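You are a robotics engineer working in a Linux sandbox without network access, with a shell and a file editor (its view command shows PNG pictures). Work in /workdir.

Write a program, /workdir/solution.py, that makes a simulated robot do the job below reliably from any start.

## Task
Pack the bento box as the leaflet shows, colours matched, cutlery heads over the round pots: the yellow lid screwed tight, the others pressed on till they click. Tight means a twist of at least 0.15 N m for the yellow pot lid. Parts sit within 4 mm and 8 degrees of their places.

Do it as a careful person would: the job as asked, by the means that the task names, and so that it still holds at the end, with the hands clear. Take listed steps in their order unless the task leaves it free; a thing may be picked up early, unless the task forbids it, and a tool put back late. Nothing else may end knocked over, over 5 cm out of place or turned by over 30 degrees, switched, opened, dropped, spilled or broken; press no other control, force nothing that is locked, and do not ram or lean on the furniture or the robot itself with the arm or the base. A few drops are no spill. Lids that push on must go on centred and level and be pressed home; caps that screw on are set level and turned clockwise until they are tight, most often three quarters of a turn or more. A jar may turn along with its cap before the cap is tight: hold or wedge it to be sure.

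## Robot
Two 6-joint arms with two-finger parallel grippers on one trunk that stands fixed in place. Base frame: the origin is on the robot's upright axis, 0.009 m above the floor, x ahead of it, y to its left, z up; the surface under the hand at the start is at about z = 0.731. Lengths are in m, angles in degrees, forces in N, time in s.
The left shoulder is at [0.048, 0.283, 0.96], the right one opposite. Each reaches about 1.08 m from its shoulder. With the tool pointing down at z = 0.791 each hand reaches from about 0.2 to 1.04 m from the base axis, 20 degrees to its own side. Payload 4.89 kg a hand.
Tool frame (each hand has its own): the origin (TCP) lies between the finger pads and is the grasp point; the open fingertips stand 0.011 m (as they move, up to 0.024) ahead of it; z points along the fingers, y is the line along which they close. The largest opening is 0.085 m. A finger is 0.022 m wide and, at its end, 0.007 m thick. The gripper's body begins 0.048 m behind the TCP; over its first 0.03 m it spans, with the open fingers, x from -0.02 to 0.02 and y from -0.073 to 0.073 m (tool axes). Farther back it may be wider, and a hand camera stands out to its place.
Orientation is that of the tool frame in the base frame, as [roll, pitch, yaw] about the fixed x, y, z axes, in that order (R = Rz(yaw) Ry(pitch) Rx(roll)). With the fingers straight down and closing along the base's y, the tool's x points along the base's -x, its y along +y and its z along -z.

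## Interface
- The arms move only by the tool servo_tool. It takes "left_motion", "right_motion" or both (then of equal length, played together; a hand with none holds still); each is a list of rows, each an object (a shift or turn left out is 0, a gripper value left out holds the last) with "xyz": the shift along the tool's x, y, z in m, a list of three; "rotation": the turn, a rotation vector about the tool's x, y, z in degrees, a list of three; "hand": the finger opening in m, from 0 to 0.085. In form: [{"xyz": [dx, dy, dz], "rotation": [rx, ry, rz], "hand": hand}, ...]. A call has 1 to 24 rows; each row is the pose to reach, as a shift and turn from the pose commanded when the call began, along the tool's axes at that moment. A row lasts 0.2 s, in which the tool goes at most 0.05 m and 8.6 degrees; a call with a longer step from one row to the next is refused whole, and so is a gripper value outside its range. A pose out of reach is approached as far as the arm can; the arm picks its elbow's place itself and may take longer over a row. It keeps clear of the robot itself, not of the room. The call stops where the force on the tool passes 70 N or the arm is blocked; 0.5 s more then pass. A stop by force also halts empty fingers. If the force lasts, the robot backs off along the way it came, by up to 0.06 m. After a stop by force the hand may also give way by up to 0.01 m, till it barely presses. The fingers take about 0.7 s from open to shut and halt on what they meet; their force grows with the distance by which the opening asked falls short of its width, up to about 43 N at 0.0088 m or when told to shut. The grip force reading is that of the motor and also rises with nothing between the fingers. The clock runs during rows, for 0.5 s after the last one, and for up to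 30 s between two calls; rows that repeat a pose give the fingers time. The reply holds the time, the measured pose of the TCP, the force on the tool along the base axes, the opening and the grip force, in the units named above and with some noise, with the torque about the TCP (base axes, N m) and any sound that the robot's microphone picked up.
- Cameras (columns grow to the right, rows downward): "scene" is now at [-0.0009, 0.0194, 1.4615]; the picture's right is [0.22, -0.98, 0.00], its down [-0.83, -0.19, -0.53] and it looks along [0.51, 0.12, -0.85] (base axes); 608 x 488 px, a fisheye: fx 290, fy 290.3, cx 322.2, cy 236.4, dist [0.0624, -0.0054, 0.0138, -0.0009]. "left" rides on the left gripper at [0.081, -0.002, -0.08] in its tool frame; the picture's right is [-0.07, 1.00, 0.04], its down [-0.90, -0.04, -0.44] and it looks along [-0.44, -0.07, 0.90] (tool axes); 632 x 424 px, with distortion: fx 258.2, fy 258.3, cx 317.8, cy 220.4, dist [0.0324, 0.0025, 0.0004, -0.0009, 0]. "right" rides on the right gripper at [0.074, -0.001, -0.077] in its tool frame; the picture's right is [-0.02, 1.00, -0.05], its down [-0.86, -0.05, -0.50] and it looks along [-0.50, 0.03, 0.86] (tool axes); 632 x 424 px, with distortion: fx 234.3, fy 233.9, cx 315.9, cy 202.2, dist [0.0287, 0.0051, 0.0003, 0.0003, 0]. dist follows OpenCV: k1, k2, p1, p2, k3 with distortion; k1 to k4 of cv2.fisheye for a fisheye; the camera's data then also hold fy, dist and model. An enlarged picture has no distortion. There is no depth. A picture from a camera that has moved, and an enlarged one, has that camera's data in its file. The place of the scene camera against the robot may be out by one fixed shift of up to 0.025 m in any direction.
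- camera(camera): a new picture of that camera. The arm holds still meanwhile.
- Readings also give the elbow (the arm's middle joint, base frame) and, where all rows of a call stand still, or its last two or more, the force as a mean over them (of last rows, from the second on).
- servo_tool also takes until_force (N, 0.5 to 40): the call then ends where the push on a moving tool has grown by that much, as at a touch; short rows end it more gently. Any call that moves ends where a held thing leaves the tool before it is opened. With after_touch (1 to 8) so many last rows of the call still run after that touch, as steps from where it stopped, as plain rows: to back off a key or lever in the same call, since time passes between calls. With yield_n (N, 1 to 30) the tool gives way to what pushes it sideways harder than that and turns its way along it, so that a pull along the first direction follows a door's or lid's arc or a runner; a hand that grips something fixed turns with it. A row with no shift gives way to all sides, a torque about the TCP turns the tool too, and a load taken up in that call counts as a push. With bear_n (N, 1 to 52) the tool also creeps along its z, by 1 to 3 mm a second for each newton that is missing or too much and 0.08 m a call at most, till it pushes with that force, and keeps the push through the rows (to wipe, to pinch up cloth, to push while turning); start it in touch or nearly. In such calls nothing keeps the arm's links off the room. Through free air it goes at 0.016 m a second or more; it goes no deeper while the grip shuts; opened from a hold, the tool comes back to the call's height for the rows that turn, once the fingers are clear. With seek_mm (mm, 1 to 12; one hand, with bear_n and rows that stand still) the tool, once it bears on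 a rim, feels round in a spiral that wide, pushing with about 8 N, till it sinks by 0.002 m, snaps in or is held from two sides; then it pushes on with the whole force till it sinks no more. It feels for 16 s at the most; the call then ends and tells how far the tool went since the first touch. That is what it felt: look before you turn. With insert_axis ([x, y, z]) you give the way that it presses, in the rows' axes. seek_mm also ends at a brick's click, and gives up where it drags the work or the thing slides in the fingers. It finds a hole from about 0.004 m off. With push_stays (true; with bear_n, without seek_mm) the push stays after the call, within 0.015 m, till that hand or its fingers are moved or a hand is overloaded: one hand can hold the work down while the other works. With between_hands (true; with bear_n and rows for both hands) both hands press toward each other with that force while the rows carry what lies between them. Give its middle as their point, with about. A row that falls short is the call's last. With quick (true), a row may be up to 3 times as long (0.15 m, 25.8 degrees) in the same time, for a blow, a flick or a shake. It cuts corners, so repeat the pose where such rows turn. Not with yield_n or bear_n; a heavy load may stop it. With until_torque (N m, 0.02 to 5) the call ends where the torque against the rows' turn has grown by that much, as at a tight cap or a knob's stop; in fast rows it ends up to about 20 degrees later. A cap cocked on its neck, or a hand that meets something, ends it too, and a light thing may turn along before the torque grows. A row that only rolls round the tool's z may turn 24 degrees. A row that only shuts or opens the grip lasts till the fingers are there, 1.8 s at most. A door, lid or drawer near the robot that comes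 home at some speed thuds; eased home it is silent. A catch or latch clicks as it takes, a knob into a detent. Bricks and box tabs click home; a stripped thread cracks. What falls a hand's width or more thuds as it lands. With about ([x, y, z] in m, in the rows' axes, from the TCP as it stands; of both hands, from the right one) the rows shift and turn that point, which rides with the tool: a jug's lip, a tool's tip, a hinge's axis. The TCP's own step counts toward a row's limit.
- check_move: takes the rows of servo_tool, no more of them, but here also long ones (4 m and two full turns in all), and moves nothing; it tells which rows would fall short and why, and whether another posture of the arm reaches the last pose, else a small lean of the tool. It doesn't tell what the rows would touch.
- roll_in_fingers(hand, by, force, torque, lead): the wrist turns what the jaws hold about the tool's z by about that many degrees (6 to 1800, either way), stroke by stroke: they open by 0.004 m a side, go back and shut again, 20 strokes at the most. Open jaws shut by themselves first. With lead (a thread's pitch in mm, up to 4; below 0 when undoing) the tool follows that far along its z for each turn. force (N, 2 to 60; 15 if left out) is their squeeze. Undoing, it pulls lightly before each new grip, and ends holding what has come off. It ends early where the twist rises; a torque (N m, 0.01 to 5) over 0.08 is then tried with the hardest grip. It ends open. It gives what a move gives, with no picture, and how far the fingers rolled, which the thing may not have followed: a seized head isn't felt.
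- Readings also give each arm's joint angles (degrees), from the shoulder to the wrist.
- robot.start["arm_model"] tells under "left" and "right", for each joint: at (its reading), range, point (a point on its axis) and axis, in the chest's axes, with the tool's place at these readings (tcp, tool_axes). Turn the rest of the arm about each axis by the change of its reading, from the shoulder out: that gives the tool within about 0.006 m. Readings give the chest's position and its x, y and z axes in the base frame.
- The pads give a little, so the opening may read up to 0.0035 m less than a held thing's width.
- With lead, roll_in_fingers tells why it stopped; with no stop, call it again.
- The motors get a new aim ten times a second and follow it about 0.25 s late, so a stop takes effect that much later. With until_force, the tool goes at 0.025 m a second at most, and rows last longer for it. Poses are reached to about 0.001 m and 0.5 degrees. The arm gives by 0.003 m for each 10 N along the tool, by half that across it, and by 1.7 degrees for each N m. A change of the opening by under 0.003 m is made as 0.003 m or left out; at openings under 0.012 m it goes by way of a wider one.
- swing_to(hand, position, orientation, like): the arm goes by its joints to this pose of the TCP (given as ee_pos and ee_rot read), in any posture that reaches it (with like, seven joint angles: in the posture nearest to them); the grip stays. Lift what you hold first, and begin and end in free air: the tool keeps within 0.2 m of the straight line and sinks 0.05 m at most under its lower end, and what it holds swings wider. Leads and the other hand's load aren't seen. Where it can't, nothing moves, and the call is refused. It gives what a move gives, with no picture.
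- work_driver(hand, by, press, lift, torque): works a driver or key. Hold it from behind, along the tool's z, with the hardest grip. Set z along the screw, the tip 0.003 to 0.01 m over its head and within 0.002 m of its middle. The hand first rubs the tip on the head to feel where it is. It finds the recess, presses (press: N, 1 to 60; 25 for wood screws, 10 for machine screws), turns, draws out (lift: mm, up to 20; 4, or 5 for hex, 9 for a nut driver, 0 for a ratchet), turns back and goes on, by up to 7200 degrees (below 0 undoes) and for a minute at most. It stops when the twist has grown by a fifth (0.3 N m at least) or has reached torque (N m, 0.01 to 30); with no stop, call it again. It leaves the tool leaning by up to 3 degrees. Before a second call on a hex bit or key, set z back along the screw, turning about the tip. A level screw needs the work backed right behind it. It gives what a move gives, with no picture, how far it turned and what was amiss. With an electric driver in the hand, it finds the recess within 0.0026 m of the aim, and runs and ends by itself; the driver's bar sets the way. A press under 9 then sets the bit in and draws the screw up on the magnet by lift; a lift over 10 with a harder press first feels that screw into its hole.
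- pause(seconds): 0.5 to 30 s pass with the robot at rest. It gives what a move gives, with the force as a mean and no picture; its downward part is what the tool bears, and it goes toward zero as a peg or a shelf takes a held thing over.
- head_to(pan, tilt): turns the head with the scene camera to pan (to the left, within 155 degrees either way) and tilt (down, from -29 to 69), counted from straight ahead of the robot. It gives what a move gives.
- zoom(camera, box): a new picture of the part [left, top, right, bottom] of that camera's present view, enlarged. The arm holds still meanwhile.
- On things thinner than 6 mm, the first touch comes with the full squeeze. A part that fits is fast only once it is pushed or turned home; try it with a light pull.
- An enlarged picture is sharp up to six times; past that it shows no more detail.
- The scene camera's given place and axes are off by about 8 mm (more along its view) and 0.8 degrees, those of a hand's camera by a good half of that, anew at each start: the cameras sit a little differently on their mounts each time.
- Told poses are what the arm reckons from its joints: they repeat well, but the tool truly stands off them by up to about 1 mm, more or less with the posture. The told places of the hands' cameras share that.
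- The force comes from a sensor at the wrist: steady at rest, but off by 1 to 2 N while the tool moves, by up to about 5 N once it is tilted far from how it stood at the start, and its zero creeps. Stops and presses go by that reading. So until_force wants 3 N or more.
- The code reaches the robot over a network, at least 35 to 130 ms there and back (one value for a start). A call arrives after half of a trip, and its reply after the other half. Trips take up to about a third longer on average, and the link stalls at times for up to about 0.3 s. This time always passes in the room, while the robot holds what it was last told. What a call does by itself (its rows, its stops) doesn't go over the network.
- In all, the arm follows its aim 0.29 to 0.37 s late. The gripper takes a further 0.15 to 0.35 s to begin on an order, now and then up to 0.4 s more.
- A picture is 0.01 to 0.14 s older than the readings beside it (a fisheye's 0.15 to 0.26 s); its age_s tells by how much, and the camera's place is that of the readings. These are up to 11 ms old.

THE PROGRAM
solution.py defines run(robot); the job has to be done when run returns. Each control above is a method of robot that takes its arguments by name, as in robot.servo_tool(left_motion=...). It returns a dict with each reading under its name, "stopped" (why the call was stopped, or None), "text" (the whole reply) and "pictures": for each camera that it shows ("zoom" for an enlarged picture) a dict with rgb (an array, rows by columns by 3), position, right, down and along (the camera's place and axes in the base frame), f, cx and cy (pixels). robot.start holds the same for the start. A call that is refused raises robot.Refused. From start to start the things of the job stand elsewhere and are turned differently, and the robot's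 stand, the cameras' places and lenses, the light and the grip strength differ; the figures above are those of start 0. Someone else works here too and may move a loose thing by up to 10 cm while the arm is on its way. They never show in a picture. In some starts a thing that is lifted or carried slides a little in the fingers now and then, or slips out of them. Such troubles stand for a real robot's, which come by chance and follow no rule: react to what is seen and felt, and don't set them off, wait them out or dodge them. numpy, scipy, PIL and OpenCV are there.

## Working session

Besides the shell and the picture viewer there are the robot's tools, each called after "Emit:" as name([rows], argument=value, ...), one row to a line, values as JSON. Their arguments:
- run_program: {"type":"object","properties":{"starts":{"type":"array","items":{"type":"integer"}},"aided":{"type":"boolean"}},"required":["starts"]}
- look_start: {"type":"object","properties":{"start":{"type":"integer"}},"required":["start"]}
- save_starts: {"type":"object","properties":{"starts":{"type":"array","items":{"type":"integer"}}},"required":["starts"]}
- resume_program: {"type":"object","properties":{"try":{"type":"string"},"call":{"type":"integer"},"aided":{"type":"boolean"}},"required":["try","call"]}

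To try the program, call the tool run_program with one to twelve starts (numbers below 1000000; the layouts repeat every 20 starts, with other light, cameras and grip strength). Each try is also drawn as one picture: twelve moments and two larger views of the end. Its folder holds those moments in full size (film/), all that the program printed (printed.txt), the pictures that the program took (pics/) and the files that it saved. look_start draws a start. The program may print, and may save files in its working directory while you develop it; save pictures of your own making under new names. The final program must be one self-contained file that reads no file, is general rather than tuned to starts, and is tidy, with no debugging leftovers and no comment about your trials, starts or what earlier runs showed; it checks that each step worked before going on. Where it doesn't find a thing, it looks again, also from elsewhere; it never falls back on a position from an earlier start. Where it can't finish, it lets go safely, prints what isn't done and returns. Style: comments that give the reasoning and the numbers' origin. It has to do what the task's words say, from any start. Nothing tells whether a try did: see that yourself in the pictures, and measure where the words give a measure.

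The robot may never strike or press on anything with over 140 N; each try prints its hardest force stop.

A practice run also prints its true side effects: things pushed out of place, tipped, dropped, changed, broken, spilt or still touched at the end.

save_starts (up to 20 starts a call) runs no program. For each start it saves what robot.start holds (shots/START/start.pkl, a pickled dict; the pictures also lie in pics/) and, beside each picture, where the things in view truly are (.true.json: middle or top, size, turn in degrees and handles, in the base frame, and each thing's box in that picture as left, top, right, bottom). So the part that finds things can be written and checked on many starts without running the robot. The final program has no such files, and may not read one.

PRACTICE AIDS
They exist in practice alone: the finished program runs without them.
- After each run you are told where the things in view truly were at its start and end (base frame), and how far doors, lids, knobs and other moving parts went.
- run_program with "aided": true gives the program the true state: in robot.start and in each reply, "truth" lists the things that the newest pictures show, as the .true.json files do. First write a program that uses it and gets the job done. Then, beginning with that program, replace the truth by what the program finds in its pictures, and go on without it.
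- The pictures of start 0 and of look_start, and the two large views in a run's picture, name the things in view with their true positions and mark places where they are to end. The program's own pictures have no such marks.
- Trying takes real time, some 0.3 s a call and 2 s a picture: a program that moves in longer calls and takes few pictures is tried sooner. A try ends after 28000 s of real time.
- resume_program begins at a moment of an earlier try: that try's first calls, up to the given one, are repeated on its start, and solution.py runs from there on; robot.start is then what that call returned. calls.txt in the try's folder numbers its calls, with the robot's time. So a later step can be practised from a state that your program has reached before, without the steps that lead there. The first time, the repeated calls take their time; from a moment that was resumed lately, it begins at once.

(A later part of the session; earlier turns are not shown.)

Emit:
run_program(starts=[9,5,7], aided=true)

```text
start 9: the program ran to its end; ended at 1088 s after 601 calls; force stops 0; side effects: none; picture: runs/021_start9/film.png
truly, at the start (base frame, m): bento box middle [0.649, -0.123, 0.771], turned -98.0 degrees; ice pack middle [0.48, 0.03, 0.758], turned -161.0 degrees; divider middle [0.463, -0.553, 0.763], turned -74.0 degrees; divider middle [0.431, -0.562, 0.763], turned -74.0 degrees; lettuce tub middle [0.784, -0.225, 0.755], turned -91.0 degrees; mince tub middle [0.699, -0.356, 0.755], turned -72.0 degrees; salsa pot middle [0.442, -0.354, 0.755], turned -75.0 degrees; dressing pot middle [0.705, -0.429, 0.755], turned 114.0 degrees; travel fork middle [0.459, -0.161, 0.742], turned -115.0 degrees; travel spoon middle [0.478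, 0.338, 0.742], turned -81.0 degrees; cutlery rest middle [0.53, 0.232, 0.744], turned -116.0 degrees; green tub lid middle [0.519, -0.319, 0.743], turned 10.0 degrees; brown tub lid middle [0.541, -0.406, 0.743], turned -79.0 degrees; red pot lid middle [0.863, -0.432, 0.743], turned -157.0 degrees; yellow pot lid middle [0.593, -0.595, 0.743], turned -141.0 degrees; bento lid middle [0.736, 0.219, 0.754], turned -123.0 degrees
truly, at the end (base frame, m): bento box middle [0.652, -0.043, 0.771], turned -92.0 degrees; ice pack middle [0.652, -0.042, 0.762], turned -92.0 degrees; lettuce tub middle [0.693, 0.01, 0.759], turned -92.0 degrees; mince tub middle [0.614, 0.013, 0.759], turned 88.0 degrees; travel fork middle [0.665, -0.043, 0.794], turned -92.0 degrees; travel spoon middle [0.639, -0.043, 0.794], turned -92.0 degrees; cutlery rest middle [0.652, -0.043, 0.789], turned -92.0 degrees; green tub lid middle [0.693, 0.01, 0.774], turned 88.0 degrees; red pot lid middle [0.689, -0.098, 0.775], turned 171.0 degrees; bento lid middle [0.652, -0.043, 0.814], turned -92.0 degrees; divider rack middle [0.447, -0.558, 0.746], turned 106.0 degrees
the views of the box do not agree; looking again
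the fingers did not get round the red lid; trying again
left: [] calls 601 cpu 39

start 5: the program ran to its end; ended at 990 s after 543 calls; force stops 0; side effects: none; picture: runs/021_start5/film.png
truly, at the start (base frame, m): bento box middle [0.493, 0.083, 0.777], turned -100.0 degrees; ice pack middle [0.317, 0.048, 0.762], turned 4.0 degrees; divider middle [0.673, 0.099, 0.768], turned -111.0 degrees; divider middle [0.638, 0.112, 0.768], turned -111.0 degrees; lettuce tub middle [0.434, -0.171, 0.759], turned -175.0 degrees; mince tub middle [0.627, -0.139, 0.759], turned -131.0 degrees; salsa pot middle [0.377, -0.251, 0.759], turned 175.0 degrees; dressing pot middle [0.572, -0.288, 0.759], turned -53.0 degrees; travel fork middle [0.351, 0.226, 0.744], turned 86.0 degrees; travel spoon middle [0.433, 0.355, 0.744], turned 83.0 degrees; cutlery rest middle [0.534, 0.378, 0.747], turned -101.0 degrees; green tub lid middle [0.47, -0.298, 0.745], turned -32.0 degrees; brown tub lid middle [0.378, -0.398, 0.745], turned 33.0 degrees; red pot lid middle [0.713, -0.354, 0.745], turned -32.0 degrees; yellow pot lid middle [0.624, -0.469, 0.745], turned -151.0 degrees; bento lid middle [0.731, 0.38, 0.758], turned 79.0 degrees
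truly, at the end (base frame, m): bento box middle [0.494, 0.085, 0.777], turned -100.0 degrees; divider middle [0.485, 0.026, 0.767], turned -100.0 degrees; divider middle [0.505, 0.147, 0.767], turned -99.0 degrees; mince tub middle [0.461, 0.154, 0.764], turned -100.0 degrees; travel spoon middle [0.48, 0.088, 0.803], turned -100.0 degrees; cutlery rest middle [0.494, 0.086, 0.797], turned -100.0 degrees; bento lid middle [0.494, 0.085, 0.826], turned 80.0 degrees
left: [] calls 543 cpu 20

start 7: the program ran to its end; ended at 907 s after 529 calls; force stops 0; side effects: none; picture: runs/021_start7/film.png
truly, at the start (base frame, m): bento box middle [0.543, 0.033, 0.785], turned 168.0 degrees; ice pack middle [0.355, 0.044, 0.77], turned 168.0 degrees; divider middle [0.352, -0.171, 0.776], turned -39.0 degrees; divider middle [0.329, -0.199, 0.776], turned -39.0 degrees; lettuce tub middle [0.55, -0.16, 0.767], turned 96.0 degrees; mince tub middle [0.717, -0.189, 0.767], turned -68.0 degrees; salsa pot middle [0.339, -0.429, 0.767], turned 164.0 degrees; dressing pot middle [0.43, -0.31, 0.767], turned -25.0 degrees; travel fork middle [0.343, 0.447, 0.753], turned -92.0 degrees; travel spoon middle [0.345, 0.263, 0.753], turned -104.0 degrees; cutlery rest middle [0.44, 0.3, 0.755], turned -91.0 degrees; green tub lid middle [0.53, -0.308, 0.754], turned 78.0 degrees; brown tub lid middle [0.454, -0.16, 0.754], turned -10.0 degrees; red pot lid middle [0.629, -0.287, 0.754], turned -143.0 degrees; yellow pot lid middle [0.619, -0.413, 0.754], turned 4.0 degrees; bento lid middle [0.588, 0.308, 0.766], turned -98.0 degrees
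truly, at the end (base frame, m): bento box middle [0.548, 0.034, 0.785], turned 168.0 degrees; lettuce tub middle [0.597, -0.021, 0.771], turned 168.0 degrees; mince tub middle [0.616, 0.064, 0.771], turned -12.0 degrees; cutlery rest middle [0.548, 0.035, 0.804], turned 168.0 degrees; brown tub lid middle [0.616, 0.064, 0.788], turned -13.0 degrees; red pot lid middle [0.48, 0.005, 0.788], turned -65.0 degrees; bento lid middle [0.548, 0.034, 0.832], turned 168.0 degrees; divider rack middle [0.34, -0.185, 0.757], turned 141.0 degrees
left: [] calls 529 cpu 32
```

```bash
cd /workdir; python3 dev/sum.py 021
```

```text
## 021_start5
scale 1.0549 table 0.7390  15
   47 ice pack room 15.5 | held 0.82/0.82 | [0.3 0.6 -0.2] | insp 0.79 0.1 0.5
   74 divider room 15.6 | held 0.95/0.95 | [-0.2 -0.0 -0.6] | insp 1.00 -0.7 -0.8
   101 divider room 5.9 | held 0.75/0.81 | [0.3 0.4 -0.3] | insp 0.91 -0.4 -0.8
   129 salsa pot room 13.3 | held 0.87/0.87 | [0.4 0.2 0.2] | insp 1.00 -0.6 0.7
   154 dressing pot room 68.1 | held 0.89/0.89 | [-1.0 0.1 0.4] | insp 1.00 0.3 0.4
   179 lettuce tub room 59.3 | held 0.92/0.92 | [-0.0 0.1 0.0] | insp 1.00 0.4 -0.3
   204 mince tub room 45.9 | held 0.91/0.94 | [-0.3 0.1 0.3] | insp 1.00 0.4 -0.2
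   229 red lid room 60.4 | held 1.00/1.00 | [-0.3 0.3 -1.0] | h1.3 | snap['15'] | insp 1.00 0.2 0.4
   263 yellow lid room 97.4 | held 1.00/1.00 | [-0.2 -0.2 -5.2] | h4.6 | h3.6 | h2.1 | h0.9 | h0.2 | T0.24ok | insp 1.00 0.4 0.1
   329 green lid room 38.2 | held 0.88/0.88 | [-0.1 0.4 -1.3] | h1.3 | snap['30'] | insp 1.00 -0.1 -0.2
   364 brown lid room 217.5 | held 0.89/0.91 | [-0.2 -0.6 -1.0] | h1.5 | snap['30'] | insp 1.00 -0.1 0.4
   400 cutlery rest room 32.4 | held 0.98/0.98 | NUDGES 10 False off [-2.4 0.5 -8.8] | held 0.29/0.98 seen [0.4 -0.0 7.8] tilt 0.1 true [-0.6 0.9 7.6] 0 | [-0.1 0.1 -0.9] | insp 0.98 -0.6 -0.1
   452 spoon room 29.7 | held 0.93/0.93 | [-0.2 0.3 -1.7] | insp 0.83 0.3 0.8
   481 fork room -1.9 | held 0.97/0.97 | NUDGES 2 [0.2 -0.9 -1.5] | insp 0.92 0.8 -0.4
   514 box lid room 126.3 | held 0.64/0.65 | [-0.1 0.5 -2.0] | h3.3 | snap['52'] | insp 0.89 -0.6 0.1
!!!! 543 left: [] calls 543 cpu 20
## 021_start7
scale 1.0150 table 0.7479  15
   47 ice pack room 17.2 | held 0.83/0.85 | [0.4 -0.0 -0.0] | insp 0.90 0.1 -0.1
   75 divider room 13.6 | held 0.95/0.95 | [-0.5 0.2 -0.5] | insp 0.89 -0.7 -0.6
   102 divider room 28.8 | held 0.84/0.89 | [-0.4 -0.0 -0.7] | insp 0.97 0.9 -0.0
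   129 dressing pot room 57.0 | held 0.87/0.93 seen [-0.4 0.1 2.4] tilt 0.2 true [-0.0 -0.5 0.1] 0 | [-0.3 -0.5 2.1] | insp 1.00 0.5 0.2
   154 salsa pot room 142.7 | held 0.81/0.81 | [-0.2 0.2 1.0] | insp 1.00 -0.4 -0.2
   180 mince tub room 68.4 | held 0.98/0.98 | [0.0 -0.0 0.2] | insp 1.00 0.1 -0.0
   205 lettuce tub room 64.9 | held 0.97/0.97 | [-0.3 -0.2 0.5] | insp 1.00 -0.0 0.0
   230 red lid room 56.4 | held 1.00/1.00 | [-0.1 0.7 -1.1] | h1.2 | snap['30'] | insp 1.00 0.0 -1.0
   265 yellow lid room 56.6 | held 1.00/1.00 | [0.1 0.3 -4.2] | h3.9 | h2.9 | h1.3 | h0.2 | T0.24ok | insp 1.00 -2.2 0.1
   323 brown lid room 46.9 | held 0.93/0.93 | [-0.2 -0.1 -1.6] | h1.3 | snap['30'] | insp 1.00 0.2 -0.1
   358 green lid room 94.8 | held 0.81/0.84 | [0.2 0.1 -1.4] | h1.3 | snap['15'] | insp 0.99 -0.4 -0.2
   393 cutlery rest room 7.0 | held 0.97/0.97 | [-0.2 0.2 -0.8] | insp 0.94 -1.2 -0.6
   418 spoon room 72.2 | held 0.93/0.93 | NUDGES 10 False off [-2.8 0.1 -6.5] | held 0.88/0.98 seen [-0.1 -0.0 2.0] tilt 2.0 true [-0.8 -0.2 1.8] 2 | [0.3 -0.2 -1.3] | insp 0.90 0.1 0.3
   474 fork room 115.0 | held 0.99/0.99 | [-0.2 0.0 -1.2] | insp 0.92 -0.4 -0.5
   501 box lid room 132.5 | held 0.78/0.78 | [-0.1 -0.3 -1.7] | h2.7 | snap['30'] | insp 0.92 -0.6 -0.2
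!!!! 529 left: [] calls 529 cpu 32
## 021_start9
!!!! 21 the views of the box do not agree; looking again
scale 0.9244 table 0.7376  15
   67 ice pack room 30.7 | held 0.81/0.82 | [-0.7 -0.7 0.1] | insp 0.75 -0.9 -0.5
   94 divider room 10.3 | held 1.00/1.00 seen [1.1 0.2 0.1] tilt 0.0 true [0.1 0.3 1.9] 0 | [-0.3 0.3 -3.0] | insp 1.00 -1.5 -0.3
   122 divider room 26.1 | held 0.91/0.91 | NUDGES 1 [0.3 0.8 -0.5] | insp 0.89 0.9 -0.6
   151 salsa pot room 52.0 | held 0.91/0.91 | [-0.0 0.8 0.1] | insp 1.00 0.2 1.3
   176 dressing pot room 7.7 | held 0.90/0.90 | [-0.0 0.4 0.3] | insp 1.00 -0.4 0.5
   201 mince tub room 58.5 | held 0.98/0.98 | [-0.0 -0.2 -0.2] | insp 1.00 0.5 -0.1
   227 lettuce tub room 55.6 | held 0.98/0.98 | [-0.1 -0.1 -0.1] | insp 1.00 0.3 -0.8
   252 red lid room 204.8
!!!! 256 the fingers did not get round the red lid; trying again
   262 yellow lid room 96.0 | held 1.00/1.00 | [-0.5 -0.1 -5.0] | h4.5 | h3.5 | h2.3 | h1.4 | h0.2 | T0.24ok | insp 1.00 1.4 -0.3
   327 green lid room 10.8 | held 0.85/0.85 | NUDGES 10 False off [-2.5 -0.6 -7.4] | held 0.85/0.85 | SEEK | [5.1 2.3 -2.4] | h1.2 | snap['30'] | insp 0.97 0.6 0.1
   391 red lid room 215.3 | held 1.00/1.00 | [0.2 0.1 -1.2] | h1.1 | snap['15'] | insp 1.00 0.3 0.2
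   425 brown lid room 78.0 | held 0.98/0.98 | NUDGES 10 False off [-2.5 0.1 -7.3] | held 0.98/0.98 | SEEK | [-1.1 0.7 -2.3] | h1.2 | snap['30'] | insp 1.00 0.6 0.3
   491 cutlery rest room 7.6 | held 0.99/0.99 | [0.1 -0.4 0.1] | insp 0.98 0.2 0.3
   517 fork room 24.7 | held 0.97/0.97 | [-0.2 0.1 -1.3] | insp 0.91 -0.0 0.0
   545 spoon room 118.3 | held 0.97/0.97 | [-0.1 -0.3 -0.9] | insp 0.87 0.7 -0.4
   573 box lid room 119.4 | held 0.77/0.77 | [0.0 -0.4 -0.8] | h2.3 | snap['30'] | insp 0.99 0.3 0.7
!!!! 601 left: [] calls 601 cpu 39
```

```bash
cd /workdir && ls && wc -l src/*.py dev/* && cat src/e_job.py
```

```text
__pycache__
dev
mont.py
pics
runs
shots
solution.py
src
start0
tmp
   336 src/a_shapes.py
   259 src/b_vision.py
   172 src/c_hands.py
   211 src/d_scene.py
   442 src/e_job.py
    41 dev/base0.py
    45 dev/base1.py
     1 dev/build.sh
     1 dev/cfg.json
    24 dev/colors.py
    34 dev/dims.py
     6 dev/ed.py
     2 dev/k.sh
     9 dev/leaf.py
    64 dev/m1.py
    20 dev/m2.py
    57 dev/m3.py
    16 dev/m4.py
    54 dev/m5.py
    13 dev/m6.py
    33 dev/m7.py
    30 dev/off.py
    14 dev/show.py
    27 dev/sum.py
    11 dev/t1.py
    13 dev/t2.py
     7 dev/t3.py
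   116 dev/tail.py
    21 dev/tail_survey.py
     2 dev/v.sh
    14 dev/x1.py
    19 dev/x2.py
  2114 total


# ----------------------------------------------------------------------------------- the job

LID_OF = {'lettuce tub': 'green', 'mince tub': 'brown', 'salsa pot': 'red', 'dressing pot': 'yellow'}
STEPS = [['ice pack'], ['divider', 'divider'], list(LID_OF),
         [f'{colour} lid' for colour in LID_OF.values()],
         ['cutlery rest'], ['spoon', 'fork'], ['box lid']]
RACK = Shape((38, 11), 2, 22, 180, [rim('warm', rounded(38, 11, 2), 22)], [])
# Where a part that caught on its guides is tried next (mm, tool axes): steps of about its play.
NUDGES = [(0, 0.9), (0, -0.9), (1.4, 0), (-1.4, 0), (1.4, 0.9), (-1.4, -0.9), (1.4, -0.9),
          (-1.4, 0.9), (2.8, 0), (-2.8, 0)]
PATIENCE = 4        # setbacks in a row after which the job is given up
KNUCKLE = 0.036     # the knuckles, 38 mm above the fingertips, have to stay over the box's rim


class Part:
    """How a part is taken and where it goes, in nominal millimetres.

    width, tip, top: its width between the pads, the fingertips' height and its own there.
    along: the places along it where it may be taken, the best first.
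    on, places: what it goes on, and its places (x, y, z, yaw) in that thing's frame.
    entry, proud: the heights over its place at which it meets its guides, and up to which it may
        stand when it has been set between them.
    aside: how far the tool stands off (m, its x and y) so that the part does not hide its place.
    """

    def __init__(self, width, tip, top, along, on, places, entry, proud, aside=(0, 0)):
        self.width, self.tip, self.top, self.along = width, tip, top, along
        self.on, self.places, self.entry, self.proud, self.aside = on, places, entry, proud, aside


PARTS = {
    'ice pack': Part(24, 24, 44, (0,), 'box', [(0, 0, FLOOR, 90)], 68, 14),
    'divider': Part(4, 26, 44, (0, -12, 12), 'box', [(x, 0, FLOOR, 0) for x in (-58.7, 58.7)],
                    68, 14),
    'cutlery rest': Part(54, 2, 14, (0, -15, 15, -30, 30), 'box', [(0, 0, 47.5, 0)], 24, 3.5),
    'box lid': Part(16, 19, 34.5, (0,), 'box', [(0, 0, 64, 0)], 8, 3.5, (0, 0.045)),
}
for piece, lane in LANES.items():       # taken between the rest's posts
    PARTS[piece] = Part(12, 2.5, 9, (-22, -10, -38), 'cutlery rest', [(0, lane, REST_TOP, 0)],
                        8, 3.5, (0.035, 0))
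for container, hue in LID_OF.items():
    # Round things go in with the fingers along the box, where there is the most room.
    oblong = SHAPES[container].symmetry > 0
    grips = (0, -8, 8) if oblong else (0,)
    PARTS[container] = Part(2 * SHAPES[container].half[1], 26, 38, grips, 'box',
                            [(*SEATS[hue], FLOOR, 0 if oblong else 90)], 6, 2.5)
    PARTS[f'{hue} lid'] = Part(2 * SHAPES[f'{hue} lid'].half[1], 5 if oblong else 3.5, 11, grips,
                               container, [(0, 0, 30, 0)], 9, 6.3 if hue == 'yellow' else 3.5,
                               (-0.045, 0))


class Packer(Workplace):
    def __init__(self, robot):
        super().__init__(robot)
        self.to_do = [list(step) for step in STEPS]
        self.packed = {}        # name: pose in the box's frame
        self.racks = []
        self.failed_grasps = []

    def in_frame(self, x, y, z, yaw=0.0):
        return pose_of(np.multiply((x, y, z), self.mm), yaw)

    def place_of(self, name):
        """Where the next part of this name belongs, in the box's frame."""
        part = PARTS[name]
        place = self.in_frame(*part.places[self.to_do[0].count(name) - 1])
        if name == 'divider':       # its inner slot is in the ice pack, which has 1.5 mm of play
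            inner, reach = self.packed['ice pack'][1, 3], 100 * self.mm * np.sign(place[0, 3])
            return place @ pose_of((0, inner / 2, 0), -np.degrees(inner / reach))
        return place if part.on == 'box' else self.packed[part.on] @ place

    # ------------------------------------------------------------------------------- taking

    def room(self, tool, opening, pose):
        """The gap between the gripper and all that stands round the part at pose."""
        things = [(SHAPES[name], place) for name, place in self.loose if apart(place, pose) > 0.015]
        things += [(BOX, self.box)] + [(RACK, place) for place in self.racks]
        x, y, z = apply(inverse(tool), np.vstack([self.hull(*thing) for thing in things])).T
        # Heights are known better than places, so a gap overhead counts threefold.
        return min(np.max([xs[0] - x, x - xs[1], ys[0] - y, y - ys[1], 3 * (z - zs[1])], 0).min()
                   for xs, ys, zs in gripper_blocks(opening))

    def hand_for(self, pose):
        return max(self.hands, key=lambda hand: (hand.reaches(pose[:3, 3]), hand.sign * pose[1, 3]))

    def best_grasp(self, name, pose):
        """(merit, hand, tool pose, opening) of the grasp with the most room."""
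        part, shape = PARTS[name], SHAPES[name]
        width = part.width * self.mm
        over_rim = self.table + BOX_HEIGHT * self.mm - KNUCKLE - pose[2, 3]
        tips = [part.tip * self.mm]
        if name in LID_OF:
            tips = [max(tips[0], over_rim - FLOOR * self.mm)]
        tips.append(np.clip(over_rim, tips[0], (shape.height - 5) * self.mm))
        hand = self.hand_for(pose)
        grasps = []
        for along, tip, turn in product(part.along, tips,
                                        range(0, 360, 180 if shape.symmetry else 15)):
            grip = tool_pose((along * self.mm, 0, tip + tip_reach(width)), turn)
            tools = [pose @ grip]
            if shape.symmetry == 360:
                tools.append(self.box @ self.place_of(name) @ grip)
            # A camera on the robot's side stays clear of the leaflet.
            cost = (MM * (part.along.index(along) + tips.index(tip))
                    + 2 * MM * (yaw_of(tools[0]) / 180) ** 2
                    + sum(abs(hand.wrist(tool)) > WRIST_RANGE for tool in tools)
                    + 10 * MM * sum(apart(tool, tools[0]) < 4 * MM
                                    and abs(turn_between(tool, tools[0])[2]) < 20
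                                    for tool in self.failed_grasps))
            for play in (0.012, 0.007) if width > 0.01 else (0.012,):
                merit = min(self.room(tools[0], width + play, pose), 0.005) + 0.3 * play - cost
                grasps.append((merit, hand, tools[0], width + play))
        return max(grasps, key=lambda grasp: grasp[0])

    def recognise(self, picture, names, pose, distance, heights):
        """The best match near a pose among the named parts, as (name, pose), or None."""
        found = [(quality, name, raised(place, z - place[2, 3]))
                 for name, z in product(sorted(set(names)), heights)
                 for quality, place in search(SHAPES[name], self.scale, picture,
                                              around(pose, distance), z)
                 if name not in self.packed or apart(place, self.box @ self.packed[name]) > 0.02]
        quality, name, place = max(found, key=lambda entry: entry[0], default=(0, None, None))
        return (name, place) if quality > FOUND else None

    def forget(self, pose):
        self.loose = [entry for entry in self.loose if apart(entry[1], pose) > 0.015]

    def wanted(self):
        """This step's parts whose places are known."""
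        return [entry for entry in self.loose if entry[0] in self.to_do[0]]

    def look_from_above(self, spot, heights):
        """Look for this step's parts round a spot, with the nearer hand's camera."""
        hand = self.hand_for(spot)
        self.make_room_for(hand)
        hand.travel(tool_pose((*spot[:2, 3], self.clear_height + 0.07), 0), self.clear_height,
                    opening=0.085)
        picture = hand.look()
        seen = self.recognise(picture, self.to_do[0], spot, 0.17, heights)
        if seen:
            self.forget(seen[1])
            self.loose.append(seen)

    def look_about(self):
        """Look for this step's parts: with the head, then in the box, then all over the table."""
        pictures = self.head_pictures()
        self.spot_box(pictures)
        self.survey(pictures, {name for step in self.to_do for name in step})
        if not self.wanted():
            levels = {0, FLOOR, 34, 42, 48, 55}     # the floor and what may stand on it
            self.look_from_above(self.box, [self.table + level * self.mm for level in levels])
        for y, x in product((-0.15, -0.42, 0.15, 0.42), (0.43, 0.66)):
            if not self.wanted():
                self.look_from_above(pose_of((x, y, 0)), [self.stand_height(self.to_do[0][0])])

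    def approach(self):
        """Bring a hand over one of this step's parts, and follow the part until it is seen to lie
        still right under the fingers.  Returns its name, its pose and the grasp."""
        if not self.wanted():
            self.look_about()
        if not self.wanted():
            raise Setback(f'no {self.to_do[0][0]} is to be seen')
        name, pose = max(self.wanted(), key=lambda entry: self.best_grasp(*entry)[0])
        grasp = self.best_grasp(name, pose)
        for near in (False, True, True, True):
            _, hand, tool, opening = grasp
            self.make_room_for(hand)
            height = self.clear_height + (0 if near else 0.04)
            hand.travel(raised(tool, height - tool[2, 3]), height, opening=0.085)
            picture = hand.look(self.hull(SHAPES[name], pose, 25))
            seen = (self.recognise(picture, self.to_do[0], pose, 0.016, [pose[2, 3]])
                    or self.recognise(hand.look(), self.to_do[0], pose, 0.13, [pose[2, 3]]))
            self.forget(pose)
            if seen is None:
                raise Setback(f'the {name} is not where it was seen')
            self.forget(seen[1])
            self.loose.append(seen)
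            still = near and apart(seen[1], pose) < 3 * MM
            name, pose = seen
            grasp = self.best_grasp(name, pose)
            if still and grasp[1] is hand:
                return name, pose, grasp
        raise Setback(f'the {name} does not lie still')

    def grips(self, hand, name):
        """Close the fingers, gently on the thin cups.  Returns whether the part is between them."""
        width = PARTS[name].width * self.mm
        squeeze = 0.004 if name in LID_OF else 0.012
        hand.holding = None
        hand.fingers(width - squeeze)
        if -0.75 * min(squeeze, width, 0.006) < hand.opening - width < 2 * MM:
            hand.holding = name
        return hand.holding == name

    def take(self):
        """Grip one of this step's parts.  Returns the hand, the part's name and its pose."""
        name, pose, (_, hand, tool, opening) = self.approach()
        hand.move(raised(tool, self.clear_height - tool[2, 3]), opening=opening)
        top = pose[2, 3] + PARTS[name].top * self.mm
        met = hand.feel(raised(tool, top + tip_reach(opening) + 4 * MM - tool[2, 3]), step=5 * MM)
        seen, support = fit_standing(SHAPES[name], self.scale,
                                     [hand.look(self.hull(SHAPES[name], pose, 12))], pose)
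        if support < LIKELY or apart(seen, pose) > 2.5 * MM:
            raise Setback(f'the {name} is no longer where it was seen')
        if met or hand.feel(tool, step=3 * MM) or not self.grips(hand, name):
            self.failed_grasps.append(tool)
            hand.fingers(opening)
            raise Setback(f'the fingers did not get round the {name}')
        self.forget(pose)
        pose = pose_of((*seen[:2, 3], pose[2, 3]), yaw_of(seen if SHAPES[name].symmetry else tool))
        if name == 'divider':
            self.racks.append(raised(pose, self.table - pose[2, 3]))
        return hand, name, pose

    def lift(self, hand, pose):
        """Returns the part's pose in the hand."""
        held = inverse(tool_pose(hand.position, yaw_of(hand.pose))) @ pose
        held[1, 3], held[:3, :3] = 0, held[:3, :3].round()    # the pads centre it and square it
        hand.rise(0.02, step=0.006)
        hand.rise(self.carry_height - (hand.pose @ held)[2, 3])
        return held

    # ------------------------------------------------------------------------------ placing

    @property
    def carry_height(self):
        """Height of a carried part's underside: low, in case it should fall."""
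        return self.table + BOX_HEIGHT * self.mm + 0.012

    def over(self, goal, held):
        return raised(goal, self.carry_height - (goal @ held)[2, 3])

    def goal_for(self, hand, name, held, like=None):
        """The tool pose that puts the held part in its place; of equal ones, the nearest to the
        yaw 'like', else the one with the camera on the robot's side."""
        turns = (0,) if SHAPES[name].symmetry == 360 else (0, 180)
        goals = [self.box @ self.place_of(name) @ pose_of(yaw=turn) @ inverse(held) for turn in turns]
        return min(goals, key=lambda goal: (abs(hand.wrist(goal)) > WRIST_RANGE,
                                            abs(wrap(yaw_of(goal) - (like or 0)))))

    def find_box(self, hand, tool, aside=0.0, cover=None):
        """Measure the box with the tool at this height and turn.  The camera sees little behind
        itself, so it goes over the near wall.  cover: what the hand holds, in the tool's frame."""
        for _ in range(2):
            back = abs((inverse(self.box) @ tool)[:2, 0]) @ BOX_HALF * self.mm - hand.mount[0, 3]
            station = pose_of((*(self.box - tool)[:2, 3], 0)) @ tool
            hand.travel(station @ pose_of((back - 0.005, aside, 0)), station[2, 3])
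            picture = hand.look(self.hull(BOX, self.box, 15), cover=cover)
            pose, support = fit_pose(BOX, self.scale, [picture], self.box, (2, 2, 0.3), (0, 0, 2))
            if support > 0.6:
                self.note_box(pose)
                return picture
            self.spot_box([hand.look(cover=cover), self.head.enlarge(
                told_pose(self.head.lens), self.hull(BOX, self.box, 120))])
        raise Setback('the box is not where it was')

    def sight_held(self, hand, name, held):
        """The part's pose in the hand.  It can slide and swivel between the pads, but hardly move
        across them; a larger move is believed only where it fits the picture clearly better."""
        shape = SHAPES[name]
        picture = hand.look(self.hull(shape, hand.pose @ held, 14))

        def fit(slide, drop=0.0, swivel=0.0):
            guess = hand.pose @ twist((0, 0, drop * MM), (0, np.radians(swivel), 0)) @ held
            return fit_pose(shape, self.scale, [picture], guess, (max(slide, 0.5), 0.4, slide),
                            (0.1, slide / 2, 0.2 if shape.symmetry else 0), pivot=hand.pose)

        pose, support = fit(0.2)
        for drop, swivel in ((0, 0), (6, 0), (3, 6), (3, -6), (3, 12), (3, -12), (12, 0)):
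            if support < 0.92:
                other = fit(5, drop, swivel)
                pose, support = other if other[1] > support + 0.06 else (pose, support)
        if support < FOUND:
            raise Setback(f'the {name} is not seen in the fingers')
        return inverse(hand.pose) @ pose

    def sight(self, hand, name, held):
        """From over the rim, measure the box, what the part goes on, and the held part."""
        part, cover = PARTS[name], self.hull(SHAPES[name], held, 4)
        pictures = [self.find_box(hand, self.over(self.goal_for(hand, name, held), held),
                                  part.aside[1], cover)]
        if part.on != 'box':
            hover = self.over(self.goal_for(hand, name, held, yaw_of(hand.pose)), held)
            hand.move(hover @ pose_of((*part.aside, 0)))
            base, pose = SHAPES[part.on].without_foot(), self.box @ self.packed[part.on]
            pictures.append(hand.look(self.hull(base, pose, 12), cover=cover))
            for picture, other in product(pictures, self.packed.keys() & LANES.keys()):
                picture.hide(self.hull(SHAPES[other], self.box @ self.packed[other], -1))
            pose, support = fit_pose(base, self.scale, pictures, pose, (1, 1, 0),
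                                     (0, 0, 1 if base.symmetry else 0), 3.0)
            if support > LIKELY:
                self.packed[part.on] = inverse(self.box) @ pose
        return self.sight_held(hand, name, held)

    def lower(self, hand, goal, part, seek):
        """Lower the held part until it stands.  If it catches on its guides, it is lifted and
        tried a little aside, or with seek slid about on them.  Returns whether it got down."""
        def down():
            return hand.position[2] - goal[2, 3] < part.proud * self.mm

        if not hand.feel(raised(goal, part.entry * self.mm + 3 * MM), step=4 * MM):
            hand.feel(raised(goal, -3 * MM), step=1.5 * MM)
        if seek and not down():
            hand.bear(8, seek_mm=4)
        for nudge in NUDGES:
            if not down():
                aside = goal @ pose_of(np.multiply((*nudge, 0), MM))
                height = hand.position[2] - goal[2, 3] + 4 * MM
                hand.move(raised(hand.aim, 3 * MM), raised(aside, height))
                hand.feel(raised(aside, -3 * MM), step=1.5 * MM)
        return down()

    def set_in(self, hand, name, held):
        for attempt in range(3):
            held = self.sight(hand, name, held)
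            goal = self.goal_for(hand, name, held, yaw_of(hand.pose))
            hover = self.over(goal, held)
            hand.move(hover, step=0.02)
            if self.lower(hand, goal, PARTS[name], seek=attempt > 0):
                return
            hand.move(hover, step=0.008)
        raise Setback(f'the {name} does not go in')

    def put_back(self, hand, name, tool):
        """Set the held part down where it was taken."""
        above = raised(tool, self.carry_height - self.table)
        hand.travel(above, above[2, 3])
        self.lower(hand, tool, PARTS[name], seek=False)

    def let_go(self, hand, name):
        hand.holding = None
        hand.relax()
        hand.fingers(max(PARTS[name].width * self.mm + 0.003, 0.014))
        self.withdraw(hand)

    def withdraw(self, hand):
        if hand.position[2] < self.clear_height + 0.02:
            hand.rise(0.015, step=0.004)
            hand.rise(max(0.01, self.clear_height - hand.position[2]))

    def lean_on(self, hand, name, yaw):
        """Set the shut fingertips on the middle of a lid.  Returns how high the lid stands."""
        pose = self.box @ self.place_of(name)
        goal = tool_pose(pose[:3, 3] + (PARTS[name].top * self.mm + tip_reach(0)) * UP, yaw)
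        hand.move(raised(goal, hand.position[2] - goal[2, 3]))
        if hand.opening > 2 * MM:
            hand.fingers(0)
        if not hand.feel(raised(goal, 0.008), step=5 * MM):
            hand.feel(raised(goal, -0.004), step=1.5 * MM)
        height = hand.position[2] - goal[2, 3]
        if not -2.5 * MM < height < (PARTS[name].proud + 1.5) * self.mm:
            raise Setback(f'the {name} does not lie true')
        return height

    def press_home(self, hand, name, clicks):
        """Press until the lid has clicked, or at least has sunk as it does then.  Push fits take
        up to 45 N."""
        height = self.lean_on(hand, name, yaw_of(hand.pose))
        for force in (15, 30, 52):
            hand.bear(force)
            if hand.clicks > clicks:
                break
        hand.lift_off()
        if hand.clicks == clicks:
            sunk = height - self.lean_on(hand, name, yaw_of(hand.pose))
            hand.lift_off()
            if sunk < 0.9 * MM:
                raise Setback(f'the {name} does not click')

    def screw_tight(self, hand):
        """There is no room to hold the pot, so it is wedged by pressing it on the box's floor.
        A grip slides at 25 N, too little for that, so the fingertips turn the lid from on top.
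        Each newton holds the pot with about 0.006 N m."""
        def stroke(force, torque):
            heights.append(self.lean_on(hand, 'yellow lid', 72))
            stopped = hand.screw(144, force, torque)
            hand.lift_off()
            return stopped

        heights = []
        if not (any(stroke(30, 0.12) and heights[-1] < 2.5 * MM for _ in range(8))
                and any(stroke(52, torque) for torque in (0.24, 0.24, 0.21, 0.18, 0.16))):
            raise Setback('the yellow lid does not get tight')

    def inspect(self, hand, name):
        """Check in a picture that the part is in its place, and note its exact pose."""
        shape, place = SHAPES[name].without_foot(), self.place_of(name)
        for side, turn in enumerate((0, 90)):
            above = tool_pose((*hand.position[:2], self.clear_height + 0.03),
                              wrap(yaw_of(self.box @ place) + turn, 180))
            hand.travel(above, above[2, 3], opening=0.085)
            if name != 'box lid':
                self.find_box(hand, above)
            above[:2, 3] = (self.box @ place)[:2, 3]
            hand.move(above @ pose_of((shape.half[side] * self.mm - hand.mount[0, 3] - 0.005, 0, 0)))
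            picture = hand.look(self.hull(shape, self.box @ place, 12))
            pose, support = fit_pose(shape, self.scale, [picture], self.box @ place, (2, 2, 0),
                                     (0, 0, 2 if shape.symmetry else 0), 3.0)
            if (support > 0.6 and apart(pose, self.box @ place) < 3.5 * MM
                    and colour_match(shape, self.scale, picture, pose) > FOUND):
                self.packed[name] = inverse(self.box) @ pose
                return
        raise Setback(f'the {name} is not seen in its place')

    def pack_one(self):
        hand, name, pose = self.take()
        grasp, clicks = hand.pose, hand.clicks
        try:
            self.set_in(hand, name, self.lift(hand, pose))
            if name == 'yellow lid':    # the fingers keep it level until its thread has caught
                hand.screw(48, 8, 0.15)
        except Setback:
            if self.grips(hand, name):
                self.put_back(hand, name, grasp)
            self.let_go(hand, name)
            below = hand.pose @ inverse(grasp) @ pose
            self.loose.append((name, pose_of((*below[:2, 3], pose[2, 3]), yaw_of(below))))
            raise
        self.let_go(hand, name)
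        if name == 'yellow lid':
            self.screw_tight(hand)
        elif name.endswith('lid'):
            self.press_home(hand, name, clicks)
        self.inspect(hand, name)
        self.to_do[0].remove(name)
        self.to_do = [step for step in self.to_do if step]

    def pack(self):
        setbacks = 0
        while self.to_do:
            try:
                self.pack_one()
                setbacks = 0
            except Setback as setback:
                setbacks += 1
                if setbacks == PATIENCE:
                    raise
                print(f'{setback}; trying again')
                for hand in self.hands:
                    self.withdraw(hand)
```

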